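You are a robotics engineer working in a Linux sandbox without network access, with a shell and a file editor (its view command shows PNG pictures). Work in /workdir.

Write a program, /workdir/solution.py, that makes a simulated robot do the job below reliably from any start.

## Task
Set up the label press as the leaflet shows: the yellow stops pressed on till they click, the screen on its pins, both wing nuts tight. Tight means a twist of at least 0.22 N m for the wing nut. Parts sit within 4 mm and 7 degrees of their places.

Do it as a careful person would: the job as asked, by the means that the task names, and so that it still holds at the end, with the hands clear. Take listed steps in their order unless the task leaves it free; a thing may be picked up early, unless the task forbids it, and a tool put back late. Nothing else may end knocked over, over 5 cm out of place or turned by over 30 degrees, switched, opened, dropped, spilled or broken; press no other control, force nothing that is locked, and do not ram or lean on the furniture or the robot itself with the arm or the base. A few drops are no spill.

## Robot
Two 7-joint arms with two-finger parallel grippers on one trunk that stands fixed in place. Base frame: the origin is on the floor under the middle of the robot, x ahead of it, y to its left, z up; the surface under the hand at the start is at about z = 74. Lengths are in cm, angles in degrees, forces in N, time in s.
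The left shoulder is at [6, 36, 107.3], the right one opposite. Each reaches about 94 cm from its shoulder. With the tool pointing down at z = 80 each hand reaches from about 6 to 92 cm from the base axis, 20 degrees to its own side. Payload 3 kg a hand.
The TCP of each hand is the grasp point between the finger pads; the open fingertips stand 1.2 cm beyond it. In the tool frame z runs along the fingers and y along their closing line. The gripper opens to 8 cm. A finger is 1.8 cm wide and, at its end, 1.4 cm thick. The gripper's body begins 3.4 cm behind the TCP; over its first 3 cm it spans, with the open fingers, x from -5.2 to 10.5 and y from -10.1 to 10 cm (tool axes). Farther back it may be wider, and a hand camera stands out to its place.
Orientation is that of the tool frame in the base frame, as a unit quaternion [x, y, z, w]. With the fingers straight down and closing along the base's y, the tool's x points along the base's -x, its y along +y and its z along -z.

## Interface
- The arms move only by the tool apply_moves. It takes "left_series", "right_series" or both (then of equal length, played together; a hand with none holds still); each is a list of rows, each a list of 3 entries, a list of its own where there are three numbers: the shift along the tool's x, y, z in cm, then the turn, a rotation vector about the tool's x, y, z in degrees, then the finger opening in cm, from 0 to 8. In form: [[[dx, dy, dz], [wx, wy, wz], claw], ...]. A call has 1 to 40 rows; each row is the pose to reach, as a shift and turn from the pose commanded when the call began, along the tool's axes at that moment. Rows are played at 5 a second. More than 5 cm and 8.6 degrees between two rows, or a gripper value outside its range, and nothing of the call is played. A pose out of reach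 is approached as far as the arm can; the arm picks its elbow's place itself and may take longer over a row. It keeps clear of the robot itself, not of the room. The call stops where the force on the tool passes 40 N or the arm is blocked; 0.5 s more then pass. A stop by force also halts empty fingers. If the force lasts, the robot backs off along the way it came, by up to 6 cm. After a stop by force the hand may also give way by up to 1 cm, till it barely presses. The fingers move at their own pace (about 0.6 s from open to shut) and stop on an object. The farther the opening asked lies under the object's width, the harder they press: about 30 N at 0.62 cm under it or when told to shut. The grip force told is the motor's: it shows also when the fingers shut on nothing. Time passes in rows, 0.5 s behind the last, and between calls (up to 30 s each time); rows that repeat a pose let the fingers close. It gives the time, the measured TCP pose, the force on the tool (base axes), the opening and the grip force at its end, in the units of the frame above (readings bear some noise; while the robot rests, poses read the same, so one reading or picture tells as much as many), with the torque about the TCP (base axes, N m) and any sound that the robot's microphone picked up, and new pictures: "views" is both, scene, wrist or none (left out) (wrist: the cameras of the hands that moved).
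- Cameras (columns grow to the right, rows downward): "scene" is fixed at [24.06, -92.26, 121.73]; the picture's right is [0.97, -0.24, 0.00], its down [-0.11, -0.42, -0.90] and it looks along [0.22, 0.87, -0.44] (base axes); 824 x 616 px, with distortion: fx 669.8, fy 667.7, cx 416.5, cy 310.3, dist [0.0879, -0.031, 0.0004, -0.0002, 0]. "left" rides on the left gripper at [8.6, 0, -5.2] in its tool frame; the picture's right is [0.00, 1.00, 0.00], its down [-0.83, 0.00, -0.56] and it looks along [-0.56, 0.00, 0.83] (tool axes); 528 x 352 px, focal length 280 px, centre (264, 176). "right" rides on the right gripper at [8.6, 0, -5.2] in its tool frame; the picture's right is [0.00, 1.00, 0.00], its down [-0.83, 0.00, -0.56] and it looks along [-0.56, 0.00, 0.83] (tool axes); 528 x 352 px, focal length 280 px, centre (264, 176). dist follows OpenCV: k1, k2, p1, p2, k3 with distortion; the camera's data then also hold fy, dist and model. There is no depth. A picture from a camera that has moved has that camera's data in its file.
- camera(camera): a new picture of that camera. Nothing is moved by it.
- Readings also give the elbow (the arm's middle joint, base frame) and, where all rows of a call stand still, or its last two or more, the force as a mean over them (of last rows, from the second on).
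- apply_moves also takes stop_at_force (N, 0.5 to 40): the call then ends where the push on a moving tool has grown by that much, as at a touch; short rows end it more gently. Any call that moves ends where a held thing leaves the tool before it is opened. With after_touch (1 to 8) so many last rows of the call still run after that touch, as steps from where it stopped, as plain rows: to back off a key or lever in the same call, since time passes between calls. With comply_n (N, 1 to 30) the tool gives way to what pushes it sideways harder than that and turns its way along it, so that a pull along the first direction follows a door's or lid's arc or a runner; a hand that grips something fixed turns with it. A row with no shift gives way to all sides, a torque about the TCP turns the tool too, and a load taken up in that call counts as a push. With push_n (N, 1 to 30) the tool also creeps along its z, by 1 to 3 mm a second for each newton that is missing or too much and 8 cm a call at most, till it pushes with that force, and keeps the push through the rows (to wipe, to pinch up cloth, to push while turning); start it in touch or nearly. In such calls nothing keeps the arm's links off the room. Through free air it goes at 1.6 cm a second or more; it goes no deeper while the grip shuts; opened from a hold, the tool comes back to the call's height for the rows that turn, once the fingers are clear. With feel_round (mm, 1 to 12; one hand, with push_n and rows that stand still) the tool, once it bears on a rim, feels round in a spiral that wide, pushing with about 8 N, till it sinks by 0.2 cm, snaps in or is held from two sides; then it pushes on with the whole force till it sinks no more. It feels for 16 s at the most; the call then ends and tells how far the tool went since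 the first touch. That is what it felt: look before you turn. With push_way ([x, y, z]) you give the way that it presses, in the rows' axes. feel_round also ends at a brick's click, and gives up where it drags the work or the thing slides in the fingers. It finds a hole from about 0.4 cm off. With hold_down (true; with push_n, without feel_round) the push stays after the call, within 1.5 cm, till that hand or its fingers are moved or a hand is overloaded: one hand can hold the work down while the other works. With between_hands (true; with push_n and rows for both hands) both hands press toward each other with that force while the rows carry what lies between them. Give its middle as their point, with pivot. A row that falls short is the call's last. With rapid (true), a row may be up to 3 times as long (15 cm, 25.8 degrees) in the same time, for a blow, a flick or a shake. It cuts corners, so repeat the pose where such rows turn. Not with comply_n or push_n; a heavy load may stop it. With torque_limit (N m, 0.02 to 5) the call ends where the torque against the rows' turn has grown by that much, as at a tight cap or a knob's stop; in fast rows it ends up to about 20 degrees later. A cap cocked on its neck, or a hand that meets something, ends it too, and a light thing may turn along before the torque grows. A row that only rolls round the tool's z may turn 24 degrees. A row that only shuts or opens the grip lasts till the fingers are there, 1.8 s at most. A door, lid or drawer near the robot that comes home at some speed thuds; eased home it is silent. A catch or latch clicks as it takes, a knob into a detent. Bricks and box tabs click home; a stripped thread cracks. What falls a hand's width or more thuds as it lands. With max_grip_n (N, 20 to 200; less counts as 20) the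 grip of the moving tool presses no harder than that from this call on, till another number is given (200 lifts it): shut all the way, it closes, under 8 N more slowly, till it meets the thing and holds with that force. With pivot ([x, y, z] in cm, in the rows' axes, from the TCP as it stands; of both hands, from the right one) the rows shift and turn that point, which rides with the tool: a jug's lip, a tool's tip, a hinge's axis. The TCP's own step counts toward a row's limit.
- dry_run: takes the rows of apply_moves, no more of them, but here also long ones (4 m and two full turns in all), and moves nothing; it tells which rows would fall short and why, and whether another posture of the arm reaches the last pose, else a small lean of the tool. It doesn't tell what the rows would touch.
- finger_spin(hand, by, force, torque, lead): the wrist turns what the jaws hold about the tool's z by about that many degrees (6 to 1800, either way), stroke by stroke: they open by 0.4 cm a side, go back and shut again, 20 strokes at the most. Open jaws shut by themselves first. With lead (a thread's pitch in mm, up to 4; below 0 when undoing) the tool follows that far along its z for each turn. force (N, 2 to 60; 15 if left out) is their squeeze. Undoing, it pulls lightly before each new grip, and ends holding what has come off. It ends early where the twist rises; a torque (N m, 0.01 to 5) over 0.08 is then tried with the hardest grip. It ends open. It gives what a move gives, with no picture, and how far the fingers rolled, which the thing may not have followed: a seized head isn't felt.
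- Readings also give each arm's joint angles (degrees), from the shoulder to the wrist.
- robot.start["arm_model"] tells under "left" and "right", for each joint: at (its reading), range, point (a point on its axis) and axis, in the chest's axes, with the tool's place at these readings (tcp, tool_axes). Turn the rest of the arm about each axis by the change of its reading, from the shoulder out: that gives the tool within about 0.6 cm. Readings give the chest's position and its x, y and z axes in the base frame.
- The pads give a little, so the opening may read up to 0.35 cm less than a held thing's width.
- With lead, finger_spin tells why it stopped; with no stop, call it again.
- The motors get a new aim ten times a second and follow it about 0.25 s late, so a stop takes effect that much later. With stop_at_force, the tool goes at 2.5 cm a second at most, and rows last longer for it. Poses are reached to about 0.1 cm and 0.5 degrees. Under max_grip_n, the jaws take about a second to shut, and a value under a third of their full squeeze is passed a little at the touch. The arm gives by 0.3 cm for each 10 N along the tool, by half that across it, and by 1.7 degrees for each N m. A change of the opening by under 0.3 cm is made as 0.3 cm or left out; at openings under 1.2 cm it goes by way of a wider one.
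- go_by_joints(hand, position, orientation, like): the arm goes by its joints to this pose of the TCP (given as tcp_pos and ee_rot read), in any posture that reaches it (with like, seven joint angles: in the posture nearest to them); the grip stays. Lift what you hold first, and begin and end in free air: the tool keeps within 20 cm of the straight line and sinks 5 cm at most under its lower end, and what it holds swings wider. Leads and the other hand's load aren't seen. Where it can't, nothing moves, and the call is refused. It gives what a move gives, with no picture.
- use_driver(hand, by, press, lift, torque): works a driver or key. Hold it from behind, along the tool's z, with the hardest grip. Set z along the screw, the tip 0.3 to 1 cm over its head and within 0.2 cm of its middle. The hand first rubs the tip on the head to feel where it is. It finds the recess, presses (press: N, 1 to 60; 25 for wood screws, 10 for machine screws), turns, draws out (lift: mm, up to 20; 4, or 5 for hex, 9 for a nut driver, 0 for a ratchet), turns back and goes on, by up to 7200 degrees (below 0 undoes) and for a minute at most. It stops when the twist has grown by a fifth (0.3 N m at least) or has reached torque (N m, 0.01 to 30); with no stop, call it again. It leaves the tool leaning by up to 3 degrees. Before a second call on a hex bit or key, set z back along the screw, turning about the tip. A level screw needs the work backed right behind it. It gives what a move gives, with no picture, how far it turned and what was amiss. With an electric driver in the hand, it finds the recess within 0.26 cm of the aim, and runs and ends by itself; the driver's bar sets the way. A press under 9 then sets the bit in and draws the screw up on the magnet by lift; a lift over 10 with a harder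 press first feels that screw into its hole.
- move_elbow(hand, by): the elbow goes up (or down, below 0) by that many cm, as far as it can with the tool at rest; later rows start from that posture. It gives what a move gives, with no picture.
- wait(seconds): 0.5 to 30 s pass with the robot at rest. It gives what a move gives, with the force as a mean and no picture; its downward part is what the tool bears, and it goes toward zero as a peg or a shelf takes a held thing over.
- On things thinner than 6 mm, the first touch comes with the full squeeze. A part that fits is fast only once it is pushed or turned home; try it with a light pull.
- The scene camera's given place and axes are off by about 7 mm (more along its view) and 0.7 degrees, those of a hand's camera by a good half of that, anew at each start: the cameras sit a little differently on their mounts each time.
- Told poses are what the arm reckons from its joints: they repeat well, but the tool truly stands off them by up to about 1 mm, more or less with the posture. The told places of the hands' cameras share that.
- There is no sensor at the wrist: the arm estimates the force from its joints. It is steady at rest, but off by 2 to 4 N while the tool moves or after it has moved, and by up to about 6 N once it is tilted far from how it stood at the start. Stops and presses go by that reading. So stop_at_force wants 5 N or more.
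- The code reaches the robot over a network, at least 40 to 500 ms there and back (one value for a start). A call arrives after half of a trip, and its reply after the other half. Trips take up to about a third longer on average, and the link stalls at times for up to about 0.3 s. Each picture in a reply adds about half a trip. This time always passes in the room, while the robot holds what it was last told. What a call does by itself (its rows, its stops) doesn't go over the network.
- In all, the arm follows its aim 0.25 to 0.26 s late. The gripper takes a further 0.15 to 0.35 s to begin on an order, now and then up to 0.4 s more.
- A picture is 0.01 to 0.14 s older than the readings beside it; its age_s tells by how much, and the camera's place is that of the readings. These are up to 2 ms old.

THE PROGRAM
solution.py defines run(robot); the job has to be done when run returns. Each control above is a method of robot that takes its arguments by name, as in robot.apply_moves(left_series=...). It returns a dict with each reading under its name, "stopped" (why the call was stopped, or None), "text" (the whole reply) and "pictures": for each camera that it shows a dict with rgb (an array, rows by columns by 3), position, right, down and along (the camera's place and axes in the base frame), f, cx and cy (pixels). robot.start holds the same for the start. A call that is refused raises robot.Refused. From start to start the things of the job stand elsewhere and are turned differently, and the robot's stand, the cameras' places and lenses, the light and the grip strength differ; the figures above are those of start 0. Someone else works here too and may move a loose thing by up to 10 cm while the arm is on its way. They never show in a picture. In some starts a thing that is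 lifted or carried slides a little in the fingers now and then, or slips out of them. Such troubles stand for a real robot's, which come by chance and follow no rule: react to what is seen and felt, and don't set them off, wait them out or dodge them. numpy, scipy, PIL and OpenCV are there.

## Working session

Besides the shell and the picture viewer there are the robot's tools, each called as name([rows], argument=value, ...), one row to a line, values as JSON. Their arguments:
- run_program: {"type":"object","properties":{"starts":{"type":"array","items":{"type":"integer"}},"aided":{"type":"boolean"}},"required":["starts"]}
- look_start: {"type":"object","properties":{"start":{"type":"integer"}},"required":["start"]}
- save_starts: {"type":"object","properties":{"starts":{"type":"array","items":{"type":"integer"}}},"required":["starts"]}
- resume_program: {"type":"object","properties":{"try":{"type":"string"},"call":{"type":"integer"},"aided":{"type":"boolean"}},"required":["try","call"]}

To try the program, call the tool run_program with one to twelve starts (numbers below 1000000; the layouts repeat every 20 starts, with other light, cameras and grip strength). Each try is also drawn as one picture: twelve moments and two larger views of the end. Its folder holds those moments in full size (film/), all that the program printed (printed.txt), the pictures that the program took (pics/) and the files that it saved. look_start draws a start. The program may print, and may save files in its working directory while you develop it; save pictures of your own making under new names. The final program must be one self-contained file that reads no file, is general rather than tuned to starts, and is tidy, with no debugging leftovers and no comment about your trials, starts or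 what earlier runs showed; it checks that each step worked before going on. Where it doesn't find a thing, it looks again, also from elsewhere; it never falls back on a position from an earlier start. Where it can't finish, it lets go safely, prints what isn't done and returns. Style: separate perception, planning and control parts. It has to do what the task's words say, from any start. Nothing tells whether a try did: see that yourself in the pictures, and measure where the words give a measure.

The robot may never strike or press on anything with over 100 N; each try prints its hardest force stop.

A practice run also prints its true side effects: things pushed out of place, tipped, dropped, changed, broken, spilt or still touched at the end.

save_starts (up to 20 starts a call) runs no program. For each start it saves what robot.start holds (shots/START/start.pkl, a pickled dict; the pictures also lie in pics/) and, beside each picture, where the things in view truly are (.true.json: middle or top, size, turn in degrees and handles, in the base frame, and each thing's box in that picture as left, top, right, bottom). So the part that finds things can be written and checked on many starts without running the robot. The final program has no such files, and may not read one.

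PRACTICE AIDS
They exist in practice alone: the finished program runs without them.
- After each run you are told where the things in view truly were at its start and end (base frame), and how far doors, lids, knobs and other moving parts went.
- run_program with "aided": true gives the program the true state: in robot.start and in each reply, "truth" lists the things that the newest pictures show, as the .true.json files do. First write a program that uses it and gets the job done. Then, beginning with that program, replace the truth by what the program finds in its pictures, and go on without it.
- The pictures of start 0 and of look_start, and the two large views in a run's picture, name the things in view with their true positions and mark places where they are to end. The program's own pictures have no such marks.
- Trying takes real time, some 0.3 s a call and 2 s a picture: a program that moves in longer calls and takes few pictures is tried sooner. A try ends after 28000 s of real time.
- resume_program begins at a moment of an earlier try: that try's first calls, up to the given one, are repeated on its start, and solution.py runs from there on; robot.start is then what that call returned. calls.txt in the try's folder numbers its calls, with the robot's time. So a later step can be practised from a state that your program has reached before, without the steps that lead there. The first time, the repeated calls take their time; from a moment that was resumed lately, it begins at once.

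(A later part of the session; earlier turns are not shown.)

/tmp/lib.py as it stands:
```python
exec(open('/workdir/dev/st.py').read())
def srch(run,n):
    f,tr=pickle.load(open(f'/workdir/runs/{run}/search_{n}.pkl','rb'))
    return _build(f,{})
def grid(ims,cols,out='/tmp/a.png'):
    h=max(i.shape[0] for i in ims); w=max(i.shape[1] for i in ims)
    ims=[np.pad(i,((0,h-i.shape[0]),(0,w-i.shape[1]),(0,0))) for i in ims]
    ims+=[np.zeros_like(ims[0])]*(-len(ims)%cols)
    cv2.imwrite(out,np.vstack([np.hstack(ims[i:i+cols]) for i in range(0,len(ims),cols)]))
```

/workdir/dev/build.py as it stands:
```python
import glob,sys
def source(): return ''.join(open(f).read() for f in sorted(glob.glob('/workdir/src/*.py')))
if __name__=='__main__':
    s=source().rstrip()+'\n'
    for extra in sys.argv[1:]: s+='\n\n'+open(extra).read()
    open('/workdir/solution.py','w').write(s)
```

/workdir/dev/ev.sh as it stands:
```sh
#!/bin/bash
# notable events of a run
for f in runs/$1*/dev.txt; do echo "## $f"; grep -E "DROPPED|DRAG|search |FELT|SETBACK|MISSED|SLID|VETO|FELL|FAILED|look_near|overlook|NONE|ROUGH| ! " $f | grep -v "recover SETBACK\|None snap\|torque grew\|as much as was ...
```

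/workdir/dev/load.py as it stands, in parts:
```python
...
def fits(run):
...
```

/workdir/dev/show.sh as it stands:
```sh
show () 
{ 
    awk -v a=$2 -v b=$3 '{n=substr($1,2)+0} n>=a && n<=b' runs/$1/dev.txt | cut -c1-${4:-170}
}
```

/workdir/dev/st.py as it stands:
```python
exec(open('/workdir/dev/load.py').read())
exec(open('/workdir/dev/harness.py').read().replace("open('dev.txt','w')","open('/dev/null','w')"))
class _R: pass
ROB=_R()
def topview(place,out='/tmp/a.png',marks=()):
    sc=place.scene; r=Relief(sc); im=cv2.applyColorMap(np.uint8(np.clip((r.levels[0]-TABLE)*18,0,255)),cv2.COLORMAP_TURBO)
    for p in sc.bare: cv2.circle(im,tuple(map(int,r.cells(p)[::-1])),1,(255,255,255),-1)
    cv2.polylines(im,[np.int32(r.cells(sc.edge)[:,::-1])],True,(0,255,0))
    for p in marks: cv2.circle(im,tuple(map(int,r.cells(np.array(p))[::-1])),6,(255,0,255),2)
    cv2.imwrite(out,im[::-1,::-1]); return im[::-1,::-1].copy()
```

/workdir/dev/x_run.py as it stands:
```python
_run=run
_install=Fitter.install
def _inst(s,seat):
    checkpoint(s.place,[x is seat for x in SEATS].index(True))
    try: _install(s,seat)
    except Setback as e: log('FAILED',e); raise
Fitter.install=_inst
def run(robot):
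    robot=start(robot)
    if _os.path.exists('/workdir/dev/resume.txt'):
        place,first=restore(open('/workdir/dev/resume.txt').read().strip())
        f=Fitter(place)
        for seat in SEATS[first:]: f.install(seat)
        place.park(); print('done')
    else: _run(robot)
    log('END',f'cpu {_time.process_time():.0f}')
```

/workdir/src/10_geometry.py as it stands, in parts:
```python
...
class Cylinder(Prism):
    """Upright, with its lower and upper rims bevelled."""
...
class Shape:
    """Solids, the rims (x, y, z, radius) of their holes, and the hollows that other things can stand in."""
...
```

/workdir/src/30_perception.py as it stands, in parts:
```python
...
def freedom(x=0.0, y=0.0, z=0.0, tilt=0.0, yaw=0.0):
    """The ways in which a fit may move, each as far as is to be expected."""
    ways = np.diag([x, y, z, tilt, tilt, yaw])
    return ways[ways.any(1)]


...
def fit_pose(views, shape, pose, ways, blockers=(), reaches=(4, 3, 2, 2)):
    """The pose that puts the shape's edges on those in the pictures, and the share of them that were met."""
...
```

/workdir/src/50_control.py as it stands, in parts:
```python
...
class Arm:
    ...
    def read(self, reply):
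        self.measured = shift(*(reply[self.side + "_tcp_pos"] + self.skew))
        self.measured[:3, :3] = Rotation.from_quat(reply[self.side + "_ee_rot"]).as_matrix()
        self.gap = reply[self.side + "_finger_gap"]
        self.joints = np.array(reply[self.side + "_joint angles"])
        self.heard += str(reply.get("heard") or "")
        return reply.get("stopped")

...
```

```bash
cd /workdir && cat > /tmp/s11.py <<'E'
exec(open('/workdir/dev/lib.py').read())
import collections
R=collections.defaultdict(list); Q=collections.defaultdict(list)
for d in sorted(glob.glob('/workdir/runs/04[34]_*')):
    F=fits(os.path.basename(d))
    for i,f in enumerate(F):
        if len(f['views'])==2 and f['name']!='PRESS': R[f['name']].append((f['pose'][2,3]-f['start'][2,3],f['q']))
for k,v in R.items():
    v=np.array(v); print(k,len(v),'dz',np.percentile(v[:,0],[0,10,50,90,100]),'q',np.percentile(v[:,1],[0,10,50]))
E
python3 /tmp/s11.py; grep -h "confirm" runs/04[34]_*/dev.txt | grep -oE "\[\(0\.[0-9]+" | sed 's/\[(//' | sort -n | head -12 | tr '\n' ' '; rm -f dev/resume.txt; python3 dev/build.py dev/harness.py dev/x_run.py
```

```text
STOP 97 dz [-0.16 -0.12 -0.02  0.03  0.11] q [0.   0.69 0.82]
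PLATEN 13 dz [-0.07 -0.07 -0.04 -0.    0.01] q [0.9  0.91 0.95]
REST 23 dz [-0.04 -0.02  0.03  0.09  0.11] q [0.61 0.62 0.66]
SCREEN 11 dz [-0.07 -0.06 -0.03  0.01  0.03] q [0.65 0.66 0.71]
BAR 11 dz [-0.13 -0.12 -0.1  -0.04 -0.03] q [0.72 0.77 0.83]
WASHER 22 dz [-0.06 -0.02  0.06  0.09  0.1 ] q [0.68 0.71 0.81]
NUT 64 dz [-0.17 -0.12 -0.06  0.03  0.11] q [0.42 0.61 0.69]
WEIGHT 24 dz [-0.29 -0.19 -0.14 -0.07  0.  ] q [0.47 0.51 0.63]
POT 13 dz [-0.2  -0.16 -0.14 -0.11 -0.1 ] q [0.53 0.54 0.61]
SQUEEGEE 33 dz [-0.39 -0.37 -0.26 -0.02  0.06] q [0.37 0.4  0.69]
0.37 0.37 0.39 0.43 0.47 0.49 0.51 0.51 0.51 0.52 0.52 0.55 
```

```bash
cd /workdir && cat > /tmp/s12.py <<'E'
import os; os.environ['OMP_NUM_THREADS']=os.environ['OPENBLAS_NUM_THREADS']='1'
exec(open('/workdir/dev/lib.py').read())
cv2.setNumThreads(1)
name=sys.argv[1]; T=[];CF=[]
for d in sorted(glob.glob('/workdir/runs/04[34]_*')):
    for f in fits(os.path.basename(d)):
        if f['name']==name:
            if len(f['views'])==2: T.append(f)
            elif f['start'][2,3]>75.2 and not f['views'][0].load and f['views'][0].opening>f['shape'].radius*0+(4.8 if name=='WEIGHT' else 5.5): CF.append(f)
if name=='WEIGHT': O=[((r,h,b,c),Shape([Cylinder(0,0,r,0,h,(c,b))],[(0,0,h,.5)])) for r,h,b,c in[(2.2,1.2,0,0),(2.17,1.2,0,0),(2.2,1.2,.1,.1),(2.2,1.2,.15,.15),(2.18,1.15,0,0),(2.2,1.1,0,0),(2.19,1.2,.12,0),(2.16,1.16,0,0)]]
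else: O=[((r,R,h,b),Shape([Cylinder(0,0,r,0,4.7),Cylinder(0,0,R,4.7,h,(0,b))])) for r,R,h,b in[(2.5,2.6,5.65,0),(2.4,2.6,5.65,0),(2.4,2.55,5.6,0),(2.5,2.55,5.6,0),(2.4,2.6,5.5,0),(2.45,2.6,5.65,.15),(2.4,2.6,5.65,.2),(2.45,2.57,5.55,0)]]
for par,S in O:
    r=[fit_pose(f['views'],S,f['start'],freedom(.3,.3,.15),f['blockers']) for f in T]
    c=[fit_pose(f['views'],S,f['start'],freedom(.2,.2),f['blockers'],(5,3,2,2))[1] for f in CF]
    print(name,par,'dz',np.percentile([p[2,3]-f['start'][2,3] for (p,q),f in zip(r,T)],[10,50,90]),'q',np.percentile([q for p,q in r],[0,50]),'confirm',len(c),np.percentile(c,[0,10,50]))
E
(python3 /tmp/s12.py WEIGHT & python3 /tmp/s12.py POT; wait)
```

```text
POT (2.5, 2.6, 5.65, 0) dz [-0.16 -0.14 -0.11] q [0.53 0.61] confirm 13 [0.37 0.4  0.64]
POT (2.4, 2.6, 5.65, 0) dz [-0.15 -0.13 -0.09] q [0.65 0.77] confirm 13 [0.37 0.43 0.75]
POT (2.4, 2.55, 5.6, 0) dz [0.07 0.08 0.08] q [0.65 0.69] confirm 13 [0.43 0.46 0.53]
POT (2.5, 2.55, 5.6, 0) dz [0.08 0.08 0.1 ] q [0.45 0.52] confirm 13 [0.41 0.45 0.49]
POT (2.4, 2.6, 5.5, 0) dz [-0.02  0.01  0.03] q [0.6  0.71] confirm 13 [0.44 0.46 0.52]
POT (2.45, 2.6, 5.65, 0.15) dz [-0.02 -0.    0.02] q [0.53 0.57] confirm 13 [0.42 0.43 0.5 ]
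POT (2.4, 2.6, 5.65, 0.2) dz [0.03 0.05 0.07] q [0.48 0.6 ] confirm 13 [0.34 0.37 0.43]
POT (2.45, 2.57, 5.55, 0) dz [0.03 0.05 0.07] q [0.53 0.56] confirm 13 [0.51 0.52 0.6 ]
WEIGHT (2.2, 1.2, 0, 0) dz [-0.19 -0.14 -0.07] q [0.47 0.63] confirm 22 [0.51 0.58 0.64]
WEIGHT (2.17, 1.2, 0, 0) dz [-0.14 -0.05 -0.02] q [0.48 0.63] confirm 22 [0.65 0.66 0.74]
WEIGHT (2.2, 1.2, 0.1, 0.1) dz [-0.06 -0.03 -0.  ] q [0.59 0.72] confirm 22 [0.67 0.7  0.75]
WEIGHT (2.2, 1.2, 0.15, 0.15) dz [0.02 0.05 0.08] q [0.55 0.64] confirm 22 [0.55 0.57 0.61]
WEIGHT (2.18, 1.15, 0, 0) dz [-0.12 -0.06  0.01] q [0.5  0.66] confirm 22 [0.59 0.69 0.75]
WEIGHT (2.2, 1.1, 0, 0) dz [-0.11 -0.06 -0.02] q [0.47 0.7 ] confirm 22 [0.57 0.68 0.75]
WEIGHT (2.19, 1.2, 0.12, 0) dz [-0.02  0.01  0.06] q [0.55 0.66] confirm 22 [0.59 0.69 0.71]
WEIGHT (2.16, 1.16, 0, 0) dz [-0.08 -0.04  0.06] q [0.47 0.64] confirm 22 [0.5  0.65 0.73]
```

```bash
cd /workdir; ls; ls runs | tail -5; grep -n "WEIGHT\b\|^POT\|POT =" src/20_kit.py | head -20; wc -l src/*.py
```

```text
dev
pics
runs
shots
solution.py
src
start0
044_start55
044_start56
044_start57
044_start58
045_start55
72:WEIGHT = Shape([Cylinder(0, 0, 2.2, 0, 1.2)], [(0, 0, 1.2, 0.5)])
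73:POT = Shape([Cylinder(0, 0, 2.5, 0, 4.7), Cylinder(0, 0, 2.6, 4.7, 5.65)])
    16 src/00_head.py
   204 src/10_geometry.py
    84 src/20_kit.py
   181 src/22_kinds.py
    23 src/24_seats.py
   210 src/30_perception.py
    98 src/32_detection.py
   144 src/33_things.py
    40 src/34_calibration.py
   166 src/35_scene.py
    24 src/36_in_hand.py
   104 src/40_planning.py
   373 src/42_planner.py
    38 src/44_routes.py
   155 src/50_control.py
   173 src/52_job.py
   330 src/54_fitter.py
    18 src/58_run.py
  2381 total
```

```bash
cd /workdir; python3 dev/build.py dev/harness.py dev/x_run.py; ls dev/resume.txt 2>&1; python3 -c "import ast;ast.parse(open('solution.py').read())"; wc -l solution.py; cat dev/x_run.py
```

```text
ls: cannot access 'dev/resume.txt': No such file or directory
2507 solution.py
_run=run
_install=Fitter.install
def _inst(s,seat):
    checkpoint(s.place,[x is seat for x in SEATS].index(True))
    try: _install(s,seat)
    except Setback as e: log('FAILED',e); raise
Fitter.install=_inst
def run(robot):
    robot=start(robot)
    if _os.path.exists('/workdir/dev/resume.txt'):
        place,first=restore(open('/workdir/dev/resume.txt').read().strip())
        f=Fitter(place)
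        for seat in SEATS[first:]: f.install(seat)
        place.park(); print('done')
    else: _run(robot)
    log('END',f'cpu {_time.process_time():.0f}')
```

run_program(starts=[75,93,67,70,61])

```text
start 75: the program ran to its end; ended at 1664 s after 698 calls; force stops 0; side effects: none; picture: runs/046_start75/film.png
truly, at the start (base frame, cm): white platen middle [63.8, 51.4, 75.0], turned 168.0 degrees; rubber screen rest middle [64.4, -8.4, 75.1], turned 10.0 degrees; rubber screen rest middle [32.5, -13.6, 75.1], turned -32.0 degrees; printing screen middle [57.9, 28.8, 75.0], turned -97.0 degrees; clamp bar middle [58.6, -29.8, 75.5], turned -76.0 degrees; thick washer middle [59.9, -41.1, 75.3], turned -76.0 degrees; counterweight middle [39.7, 25.7, 74.6], turned 75.0 degrees; thick washer middle [61.2, -46.3, 75.3], turned -76.0 degrees; counterweight middle [45.9, 51.9, 74.6], turned 82.0 degrees; squeegee middle [66.8, -44.9, 75.7], turned -166.0 degrees; ink pot middle [36.3, 37.9, 76.8], turned 92.0 degrees; yellow lay stop middle [43.6, -23.0, 74.7], turned -135.0 degrees; yellow lay stop middle [63.1, -12.1, 74.7], turned -104.0 degrees; yellow lay stop middle [31.3, 6.7, 74.7], turned 51.0 degrees; wing nut middle [49.5, -20.5, 74.7], turned 17.0 degrees; wing nut middle [42.4, -15.3, 74.7], turned 154.0 degrees
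truly, at the end (base frame, cm): rubber screen rest middle [39.0, -3.0, 76.6], turned 26.0 degrees; rubber screen rest middle [39.0, 7.1, 76.6], turned -35.0 degrees; printing screen middle [47.0, 2.1, 78.8], turned -90.0 degrees; clamp bar middle [57.1, 2.0, 80.1], turned 90.0 degrees; thick washer middle [57.0, 7.1, 80.5], turned 0.0 degrees; counterweight middle [63.6, 2.1, 80.4], turned 90.0 degrees; thick washer middle [57.0, -3.0, 80.5], turned -90.0 degrees; counterweight middle [63.6, 2.0, 79.2], turned 76.0 degrees; squeegee middle [46.1, -10.5, 78.9], turned 90.0 degrees; ink pot middle [46.1, 13.9, 78.3], turned 17.0 degrees; wing nut middle [57.0, 7.0, 81.7], turned 73.0 degrees; wing nut middle [57.0, -3.0, 81.7], turned 31.0 degrees; hinged press rail middle [58.6, 2.0, 78.5], turned to -0.0 degrees (shut 0.0, open 35.0); label press leaflet middle [80.4, 2.8, 87.3], turned -91.0 degrees; ribbed rest middle [59.9, -35.2, 74.6], turned -76.0 degrees; slotted block middle [47.5, -36.5, 75.5], turned -90.0 degrees
truly, parts that move: hinged press rail turns from 0 (shut) to 35 (open) degrees: -0 at the start, -0 to -0 on the way, -0 at the end
The press is set up.

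start 93: the program ran to its end; ended at 1666 s after 656 calls; force stops 0; side effects: none; picture: runs/046_start93/film.png
truly, at the start (base frame, cm): white platen middle [66.3, 36.1, 75.0], turned 91.0 degrees; rubber screen rest middle [71.8, -8.9, 75.1], turned 178.0 degrees; rubber screen rest middle [51.7, -43.9, 75.1], turned 24.0 degrees; printing screen middle [65.4, 17.0, 75.0], turned -96.0 degrees; clamp bar middle [65.4, -36.5, 75.5], turned -89.0 degrees; thick washer middle [64.0, -47.7, 75.3], turned -89.0 degrees; counterweight middle [38.8, 1.3, 74.6], turned -66.0 degrees; thick washer middle [64.1, -53.1, 75.3], turned -89.0 degrees; counterweight middle [49.8, 8.2, 74.6], turned -142.0 degrees; squeegee middle [42.3, -50.8, 74.9], turned -36.0 degrees; ink pot middle [45.5, 21.4, 76.8], turned -107.0 degrees; yellow lay stop middle [37.1, -46.9, 74.7], turned -135.0 degrees; yellow lay stop middle [48.9, -60.3, 74.7], turned -157.0 degrees; yellow lay stop middle [39.3, -23.2, 74.7], turned 180.0 degrees; wing nut middle [39.2, -9.5, 74.7], turned -47.0 degrees; wing nut middle [54.6, -37.8, 74.7], turned -63.0 degrees
truly, at the end (base frame, cm): rubber screen rest middle [44.0, -18.0, 76.6], turned 163.0 degrees; rubber screen rest middle [44.1, -8.0, 76.6], turned 25.0 degrees; printing screen middle [52.0, -13.0, 78.8], turned -90.0 degrees; clamp bar middle [62.1, -13.1, 80.1], turned 90.0 degrees; thick washer middle [62.0, -8.0, 80.5], turned -1.0 degrees; counterweight middle [68.7, -13.0, 79.2], turned -65.0 degrees; thick washer middle [62.1, -18.0, 80.5], turned -89.0 degrees; counterweight middle [68.5, -13.0, 80.4], turned 173.0 degrees; squeegee middle [51.0, -25.4, 78.9], turned 90.0 degrees; ink pot middle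 [51.1, -0.9, 78.3], turned 179.0 degrees; wing nut middle [62.0, -18.0, 81.7], turned 42.0 degrees; wing nut middle [62.0, -8.0, 81.7], turned 18.0 degrees; slotted block middle [52.5, -51.5, 75.5], turned -90.0 degrees; ribbed rest middle [65.2, -41.8, 74.6], turned -90.0 degrees; hinged press rail middle [63.6, -13.0, 78.5], turned to -0.0 degrees (shut 0.0, open 35.0); label press leaflet middle [87.7, -19.7, 87.3], turned -88.0 degrees
truly, parts that move: hinged press rail turns from 0 (shut) to 35 (open) degrees: -0 at the start, -0 to -0 on the way, -0 at the end
The press is set up.

start 67: the program ran to its end; ended at 1405 s after 625 calls; force stops 0; side effects: none; picture: runs/046_start67/film.png
truly, at the start (base frame, cm): white platen middle [71.7, 46.3, 75.0], turned -40.0 degrees; rubber screen rest middle [46.8, -26.2, 75.1], turned -105.0 degrees; rubber screen rest middle [73.3, -20.2, 75.1], turned 46.0 degrees; printing screen middle [56.9, 29.5, 75.0], turned -74.0 degrees; clamp bar middle [62.5, -24.8, 75.5], turned -91.0 degrees; thick washer middle [60.9, -36.0, 75.3], turned -91.0 degrees; counterweight middle [41.9, 25.4, 74.6], turned 168.0 degrees; thick washer middle [60.8, -41.4, 75.3], turned -91.0 degrees; counterweight middle [46.1, 47.1, 74.6], turned -133.0 degrees; squeegee middle [59.9, -49.6, 77.0], turned -174.0 degrees; ink pot middle [34.7, 40.9, 76.8], turned -83.0 degrees; yellow lay stop middle [38.6, -42.0, 74.7], turned -90.0 degrees; yellow lay stop middle [39.7, -15.3, 74.7], turned 37.0 degrees; yellow lay stop middle [53.8, -45.5, 74.7], turned 84.0 degrees; wing nut middle [33.0, 10.1, 74.7], turned 80.0 degrees; wing nut middle [35.1, -26.2, 74.7], turned -8.0 degrees
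truly, at the end (base frame, cm): rubber screen rest middle [39.1, -3.0, 76.6], turned -106.0 degrees; rubber screen rest middle [39.0, 6.9, 76.6], turned 15.0 degrees; printing screen middle [47.1, 2.0, 78.8], turned -90.0 degrees; clamp bar middle [57.0, 2.1, 80.1], turned -90.0 degrees; thick washer middle [57.1, 7.0, 80.5], turned -179.0 degrees; counterweight middle [63.5, 2.0, 80.4], turned 167.0 degrees; thick washer middle [57.0, -3.0, 80.5], turned 180.0 degrees; counterweight middle [63.6, 2.1, 79.2], turned -134.0 degrees; squeegee middle [46.0, -10.5, 78.9], turned -89.0 degrees; ink pot middle [46.1, 14.2, 78.3], turned -158.0 degrees; wing nut middle [57.0, 7.0, 81.7], turned 54.0 degrees; wing nut middle [57.0, -3.0, 81.7], turned 10.0 degrees; label press leaflet middle [81.7, 11.8, 87.3], turned -95.0 degrees; hinged press rail middle [58.6, 2.0, 78.5], turned to -0.0 degrees (shut 0.0, open 35.0); slotted block middle [47.5, -36.5, 75.5], turned -90.0 degrees; ribbed rest middle [62.4, -30.3, 74.6], turned -91.0 degrees
truly, parts that move: hinged press rail turns from 0 (shut) to 35 (open) degrees: -0 at the start, -0 to -0 on the way, -0 at the end
The press is set up.

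start 70: the program ran to its end; ended at 1466 s after 628 calls; force stops 0; side effects: none; picture: runs/046_start70/film.png
truly, at the start (base frame, cm): white platen middle [59.1, 42.8, 75.0], turned 9.0 degrees; rubber screen rest middle [39.4, -24.5, 75.1], turned 129.0 degrees; rubber screen rest middle [46.1, -22.4, 75.1], turned -178.0 degrees; printing screen middle [54.7, 26.8, 75.0], turned -79.0 degrees; clamp bar middle [56.5, -27.4, 75.5], turned -89.0 degrees; thick washer middle [55.3, -38.7, 75.3], turned -89.0 degrees; counterweight middle [28.1, -4.6, 74.6], turned 122.0 degrees; thick washer middle [55.4, -44.1, 75.3], turned -89.0 degrees; counterweight middle [28.7, 14.9, 74.6], turned 0.0 degrees; squeegee middle [72.5, -27.5, 77.0], turned 172.0 degrees; ink pot middle [38.5, 35.9, 76.8], turned -89.0 degrees; yellow lay stop middle [70.0, -19.6, 74.7], turned -29.0 degrees; yellow lay stop middle [27.9, -38.5, 74.7], turned -33.0 degrees; yellow lay stop middle [35.9, -32.5, 74.7], turned -70.0 degrees; wing nut middle [48.7, -28.4, 74.7], turned -140.0 degrees; ribbed rest middle [56.6, -32.9, 74.6], turned -89.0 degrees
truly, at the end (base frame, cm): rubber screen rest middle [33.9, 2.0, 76.6], turned 160.0 degrees; rubber screen rest middle [34.0, -8.0, 76.6], turned -106.0 degrees; printing screen middle [42.0, -3.0, 78.8], turned -90.0 degrees; clamp bar middle [52.0, -3.0, 80.1], turned -90.0 degrees; thick washer middle [52.1, -8.0, 80.5], turned -90.0 degrees; counterweight middle [58.5, -3.0, 79.2], turned -55.0 degrees; thick washer middle [52.1, 2.0, 80.5], turned 0.0 degrees; counterweight middle [58.6, -3.1, 80.4], turned 5.0 degrees; squeegee middle [41.0, -15.5, 78.9], turned 91.0 degrees; ink pot middle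 [41.2, 9.1, 78.3], turned -165.0 degrees; yellow lay stop middle [39.0, 0.7, 76.6], turned 150.0 degrees; wing nut middle [52.0, 2.0, 81.7], turned 23.0 degrees; wing nut middle [52.0, -8.0, 81.7], turned -165.0 degrees; ribbed rest middle [56.5, -33.1, 74.6], turned -89.0 degrees; hinged press rail middle [53.6, -3.0, 78.5], turned to -0.0 degrees (shut 0.0, open 35.0); slotted block middle [42.5, -41.5, 75.5], turned -90.0 degrees
truly, parts that move: hinged press rail turns from 0 (shut) to 35 (open) degrees: -0 at the start, -0 to -0 on the way, -0 at the end
The press is set up.

start 61: the program ran to its end; ended at 1302 s after 581 calls; force stops 0; side effects: none; picture: runs/046_start61/film.png
truly, at the start (base frame, cm): white platen middle [71.8, 43.0, 75.0], turned -44.0 degrees; rubber screen rest middle [43.3, -3.4, 75.1], turned -133.0 degrees; rubber screen rest middle [53.3, -24.1, 75.1], turned -176.0 degrees; printing screen middle [70.0, 24.0, 75.0], turned -1.0 degrees; clamp bar middle [67.9, -26.2, 75.5], turned -86.0 degrees; thick washer middle [67.1, -37.5, 75.3], turned -86.0 degrees; counterweight middle [53.5, 17.7, 74.6], turned -113.0 degrees; thick washer middle [67.5, -42.9, 75.3], turned -86.0 degrees; counterweight middle [57.7, 44.4, 74.6], turned -177.0 degrees; squeegee middle [69.2, -55.5, 77.0], turned 178.0 degrees; ink pot middle [54.3, 25.6, 76.8], turned -98.0 degrees; yellow lay stop middle [45.2, -33.5, 74.7], turned -156.0 degrees; yellow lay stop middle [44.3, -17.1, 74.7], turned 33.0 degrees; yellow lay stop middle [42.8, -26.8, 74.7], turned -58.0 degrees; wing nut middle [77.2, -22.9, 74.7], turned 178.0 degrees; wing nut middle [44.8, -46.7, 74.7], turned 53.0 degrees
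truly, at the end (base frame, cm): white platen middle [56.9, -3.1, 76.5], turned -90.0 degrees; rubber screen rest middle [49.0, 2.1, 76.6], turned -134.0 degrees; rubber screen rest middle [49.0, -8.1, 76.6], turned -177.0 degrees; printing screen middle [57.0, -3.0, 78.8], turned -90.0 degrees; clamp bar middle [67.1, -3.0, 80.1], turned -90.0 degrees; thick washer middle [67.0, -8.1, 80.5], turned -88.0 degrees; counterweight middle [73.6, -3.0, 80.4], turned -173.0 degrees; thick washer middle [67.0, 2.1, 80.5], turned 1.0 degrees; counterweight middle [73.6, -3.0, 79.2], turned -177.0 degrees; squeegee middle [55.9, -15.5, 78.9], turned 90.0 degrees; ink pot middle [56.2, 9.1, 78.3], turned -174.0 degrees; wing nut middle [67.0, -8.0, 81.7], turned -165.0 degrees; wing nut middle [67.0, 2.0, 81.7], turned -174.0 degrees; ribbed rest middle [68.2, -32.2, 74.6], turned -86.0 degrees; slotted block middle [57.5, -41.5, 75.5], turned -90.0 degrees; hinged press rail middle [68.6, -3.0, 78.5], turned to -0.0 degrees (shut 0.0, open 35.0)
truly, parts that move: hinged press rail turns from 0 (shut) to 35 (open) degrees: -0 at the start, -0 to -0 on the way, -0 at the end
The press is set up.
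```

```bash
cd /workdir; for s in 75 93 67 70 61; do echo "== $s"; dev/ev.sh 046_start$s 170 14; done
```

```text
== 75
## runs/046_start75/dev.txt
[29] overlook
[104] recheck SETBACK the yellow stop is not where it was
[104] take SETBACK the yellow stop is not where it was
[108] look_near yellow stop [ 67.05 -24.07  75.09] True [array([31.29,  6.73, 74.68]), array([ 43.64, -22.96,  74.68]), array([ 64.  , -18.69,  75.08])]
[151]   ! apply_moves stopped in row 3 (right hand): it sank and bears again, or is held from two sides; the commanded pose is now the measured one snap
[151] enter FELT [ 0.13 -0.09]
[197]   ! apply_moves stopped in row 3 (right hand): it sank and bears again, or is held from two sides; the commanded pose is now the measured one 
[197] enter FELT [ 0.08 -0.01]
[449] next_transfer wing nut  ROUGH left [ 42.6 -15.2  75.3] yaw -90 pitch 0 c3 -> [73.1 32.3 75.3] yaw -30 pitch 0 c2 
[462]   ! apply_moves stopped in row 4 (left hand): the held thing left the tool; the commanded pose is now the measured one 
[462] left FELL SHORT at [ 42.6 -15.3  82.2] yaw -89 pitch -0 goal [73.1 32.3 81.3] yaw -30 pitch -0 28 joints [ 36.  36.  19. 108. -18.  38. -23.] [ 55.  34.  -0. 109.  
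[463] set_down SETBACK the wing nut is not where it was
[470] look_near wing nut [ 42.6  -15.28  75.  ] True [array([ 47.83, -15.44,  75.05])]
[470] next_transfer wing nut  ROUGH left [ 47.8 -15.4  75.9] yaw -90 pitch -0 c3 -> [73.  32.1 75.9] yaw -90 pitch -0 c2 
== 93
## runs/046_start93/dev.txt
[29] overlook
[96]   ! apply_moves stopped in row 3 (right hand): it sank and bears again, or is held from two sides; the commanded pose is now the measured one 
[96] enter FELT [ 0.03 -0.11]
[408]   ! apply_moves stopped in row 1 (right hand): the held thing left the tool; the commanded pose is now the measured one 
[410] next_transfer wing nut  ROUGH left [39.2 -9.7 75.3] yaw 180 pitch 0 c4 -> [66.1 29.3 75.3] yaw -30 pitch 0 c2 
[422] take SETBACK the wing nut is not where it was
[427] look_near wing nut [39.27 -9.41 74.75] True [array([39.27, -9.45, 74.75])]
[427] next_transfer wing nut  ROUGH left [39.  -9.7 75.5] yaw 0 pitch -14 c11 -> [53.9 27.5 75.5] yaw -120 pitch -14 c7 
[437] take SETBACK the wing nut is not where it was
[442] look_near wing nut [39.29 -9.41 74.73] True [array([39.27, -9.49, 74.75])]
[442] next_transfer wing nut  ROUGH right [39.3 -9.8 75.3] yaw 180 pitch 0 c13 -> [41.7 13.1 75.3] yaw 90 pitch 0 c3 
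[445] take SETBACK the wing nut lies turned another way
[445] next_transfer wing nut  ROUGH left [37.6 -8.4 75.3] yaw 165 pitch 0 c16 -> [67.2 27.1 75.3] yaw -45 pitch -0 c15 
[455] take SETBACK the wing nut is not where it was
== 67
## runs/046_start67/dev.txt
[29] overlook
[100]   ! apply_moves stopped in row 3 (right hand): it sank and bears again, or is held from two sides; the commanded pose is now the measured one snap
[100] enter FELT [ 0.03 -0.07]
[148]   ! apply_moves stopped in row 3 (right hand): it sank and bears again, or is held from two sides; the commanded pose is now the measured one 
[148] enter FELT [0.04 0.  ]
[268] has_slid SLID
[268] mount SETBACK the screen has slid in the fingers
[277] look_near screen [65.11 45.98 75.  ] True [array([65.15, 46.08, 75.  ])]
== 70
## runs/046_start70/dev.txt
[29] overlook
[61] recheck SETBACK the yellow stop is not where it was
[61] take SETBACK the yellow stop is not where it was
[65] look_near yellow stop [ 35.98 -32.47  74.68] True [array([ 27.92, -38.47,  74.68]), array([ 70.08, -19.54,  74.68]), array([ 43.25, -34.91,  74.68])]
[161]   ! apply_moves None pop
[162] next_transfer yellow stop  ROUGH right [ 70.1 -19.5  75.3] yaw 105 pitch 0 c1 -> [ 66.  -35.   75.3] yaw 45 pitch 0 c5 
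[450]   ! apply_moves stopped in row 24 (left hand): the held thing left the tool; the commanded pose is now the measured one thud
[450] left FELL SHORT at [61.9 14.8 83.3] yaw -150 pitch -0 goal [61.7 14.8 81.3] yaw -150 pitch -0 24 joints [  -4.   32.   25.  116.  -22.   37. -115.] [  21.   29.    
[451] set_down SETBACK the wing nut is not where it was
[457] look_near wing nut [61.88 14.78 75.  ] True [array([65.11, 17.06, 75.05])]
[457] next_transfer wing nut  ROUGH left [65.1 17.1 75.9] yaw 0 pitch -0 c0 -> [42.  21.  75.9] yaw -30 pitch 0 c12 
[537]   ! apply_moves stopped in row 1 (right hand): the held thing left the tool; the commanded pose is now the measured one 
[618]   ! apply_moves stopped in row 3 (right hand): it sank and bears again, or is held from two sides; the commanded pose is now the measured one 
[618] enter FELT [ 0.28 -0.08]
== 61
## runs/046_start61/dev.txt
[29] overlook
[104]   ! apply_moves stopped in row 3 (right hand): it sank and bears again, or is held from two sides; the commanded pose is now the measured one snap
[104] enter FELT [-0.03  0.02]
[410]   ! apply_moves stopped in row 5 (right hand): the held thing left the tool; the commanded pose is now the measured one 
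[410] right FELL SHORT at [ 74.5 -22.7  78.6] yaw -83 pitch -0 goal [ 57.5 -27.3  82.6] yaw -30 pitch 58 27 joints [ 34.  53. -28.  88.  30.  46.  78.] [11. 48. -0. 90. -
[411] set_down SETBACK the wing nut is not where it was
[417] look_near wing nut [ 74.47 -22.7   75.  ] True [array([ 77.08, -25.84,  74.75])]
```

View /workdir/runs/046_start70/film.png

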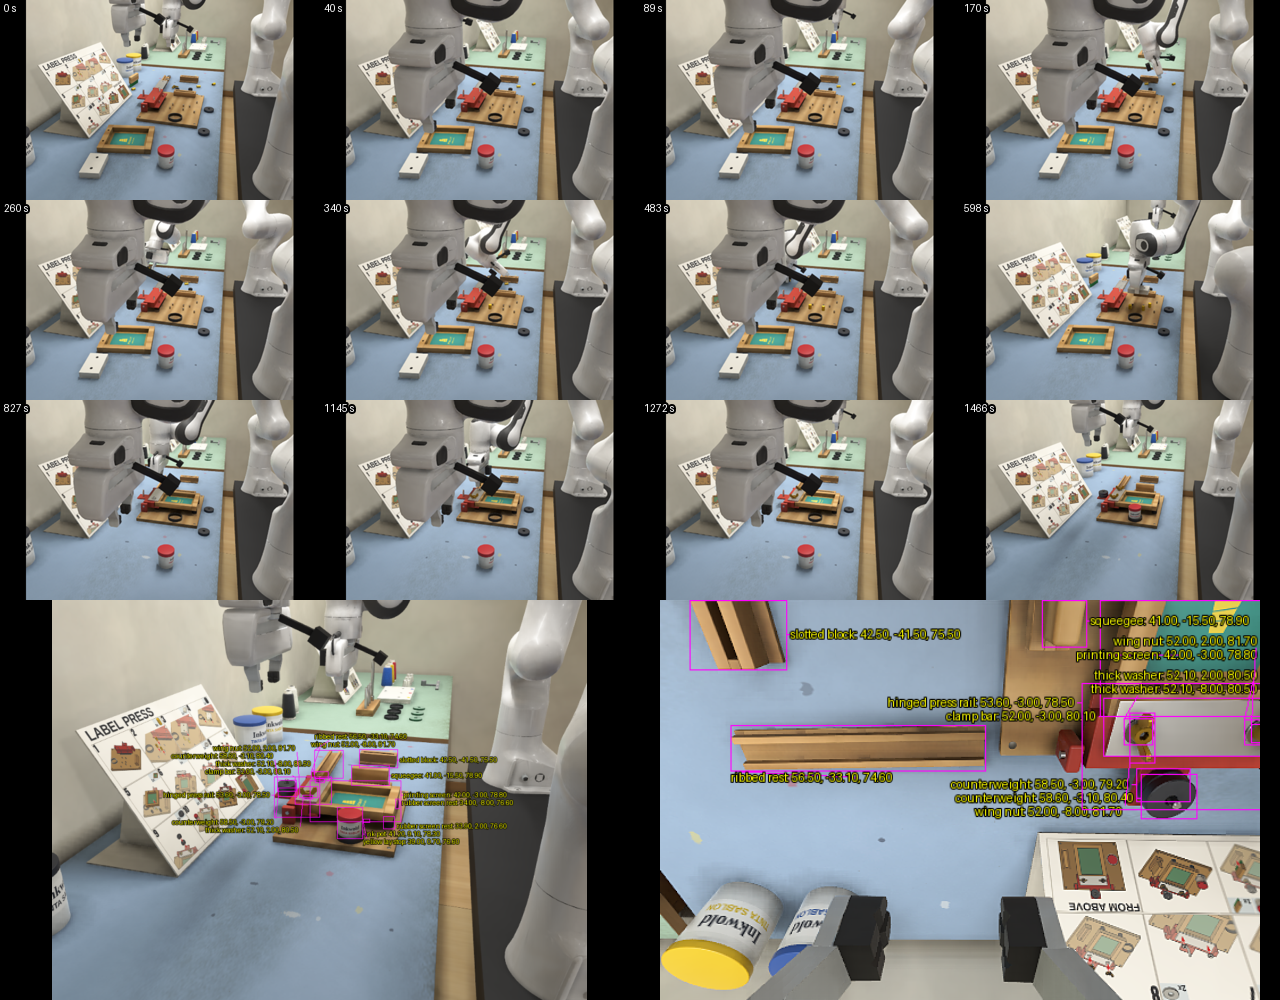

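```bash
cd /workdir; . dev/show.sh; show 046_start93 400 480 190 | head -90; echo; show 046_start70 150 165 190
```

```text
[406]   ! apply_moves stopped in row 17 (right hand): the torque grew by the amount asked; the commanded pose is now the measured one 
[406] stroke True [ 28.  34.  -1. 110.   1.  37.  43.]
[407]   ! apply_moves stopped in row 5 (right hand): the torque grew by the amount asked; the commanded pose is now the measured one 
[407] stroke True [ 29.  34.  -3. 110.   3.  37.  50.]
[408]   ! apply_moves stopped in row 1 (right hand): the held thing left the tool; the commanded pose is now the measured one 
[410] tighten
[410] == checkpoint step 11
[410] next_transfer wing nut  ROUGH left [39.2 -9.7 75.3] yaw 180 pitch 0 c4 -> [66.1 29.3 75.3] yaw -30 pitch 0 c2 
[415] recheck wing nut q 0.65 cert 0.0 [39.27 -9.41 74.75] None
[419] lower 8.0 short 1.65 miss [-0.11 -0.  ] F [-3.9  0.4  3.6]
[422] take SETBACK the wing nut is not where it was
[422] advance SETBACK the wing nut is not where it was
[427] look_near wing nut [39.27 -9.41 74.75] True [array([39.27, -9.45, 74.75])]
[427] next_transfer wing nut  ROUGH left [39.  -9.7 75.5] yaw 0 pitch -14 c11 -> [53.9 27.5 75.5] yaw -120 pitch -14 c7 
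[430] recheck wing nut q 0.65 cert 0.0 [39.29 -9.43 74.75] None
[434] lower 8.0 short 1.17 miss [-0.02  0.01] F [ 0.6 -1.2  0. ]
[437] take SETBACK the wing nut is not where it was
[437] advance SETBACK the wing nut is not where it was
[442] look_near wing nut [39.29 -9.41 74.73] True [array([39.27, -9.49, 74.75])]
[442] next_transfer wing nut  ROUGH right [39.3 -9.8 75.3] yaw 180 pitch 0 c13 -> [41.7 13.1 75.3] yaw 90 pitch 0 c3 
[445] recheck wing nut q 0.82 cert 0.0 [39.56 -9.49 74.75] None
[445] take SETBACK the wing nut lies turned another way
[445] advance SETBACK the wing nut lies turned another way
[445] next_transfer wing nut  ROUGH left [37.6 -8.4 75.3] yaw 165 pitch 0 c16 -> [67.2 27.1 75.3] yaw -45 pitch -0 c15 
[448] recheck wing nut q 0.64 cert 0.0 [39.2  -9.46 74.75] None
[452] lower 8.0 short 1.77 miss [0.06 0.  ] F [ 1.1 -1.5 -0.9]
[455] take SETBACK the wing nut is not where it was
[455] advance SETBACK the wing nut is not where it was
[461] look_near wing nut [39.12 -9.5  74.61] True [array([39.24, -9.44, 74.75])]
[461] next_transfer wing nut  ROUGH left [37.3 -8.7 75.3] yaw -165 pitch 0 c13 -> [67.3 27.5 75.3] yaw -15 pitch 0 c11 
[463] recheck wing nut q 0.62 cert 0.0 [39.19 -9.47 74.75] None
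[467] lower 8.0 short 0.46 miss [-0.03  0.02] F [-0.8 -0.7 -1.4]
[469] set_opening 0.0 gap 1.04 grip 24.5
[470] take in hand off nominal [ 0.   -0.    0.01]
[472] lower 8.0 short 0.11 miss [-0.04 -0.05] F [ 0.4 -0.6 -0.5]
[475] next_transfer wing nut   left [67.1 29.3 75.3] yaw -168 pitch 0 c7 -> [64.5 29.3 76.6] yaw 30 pitch 58 c6 
[477] recheck wing nut q 0.65 cert 0.0 [65.72 28.82 74.75] None

[150] set_opening 0.0 gap 1.27 grip 44.7
[151] take in hand off nominal [-0.04  0.   -0.01]
[158] lower 8.0 short 0.07 miss [-0.   -0.02] F [4.  1.8 1.4]
[159]   ! apply_moves stopped in row 14 (right hand): the force on the tool changed by as much as was asked; the commanded pose now lies on the row's li snap
[159] lower 28 short 1.26 miss [ 0.05 -0.03] F [2.2 1.8 0.1]
[161]   ! apply_moves None pop
[162]   ! apply_moves None snap
[162] == checkpoint step 2
[162] next_transfer yellow stop  ROUGH right [ 70.1 -19.5  75.3] yaw 105 pitch 0 c1 -> [ 66.  -35.   75.3] yaw 45 pitch 0 c5 
[164] recheck yellow stop q 0.73 cert 0.5 [ 70.07 -19.57  74.68] None
```

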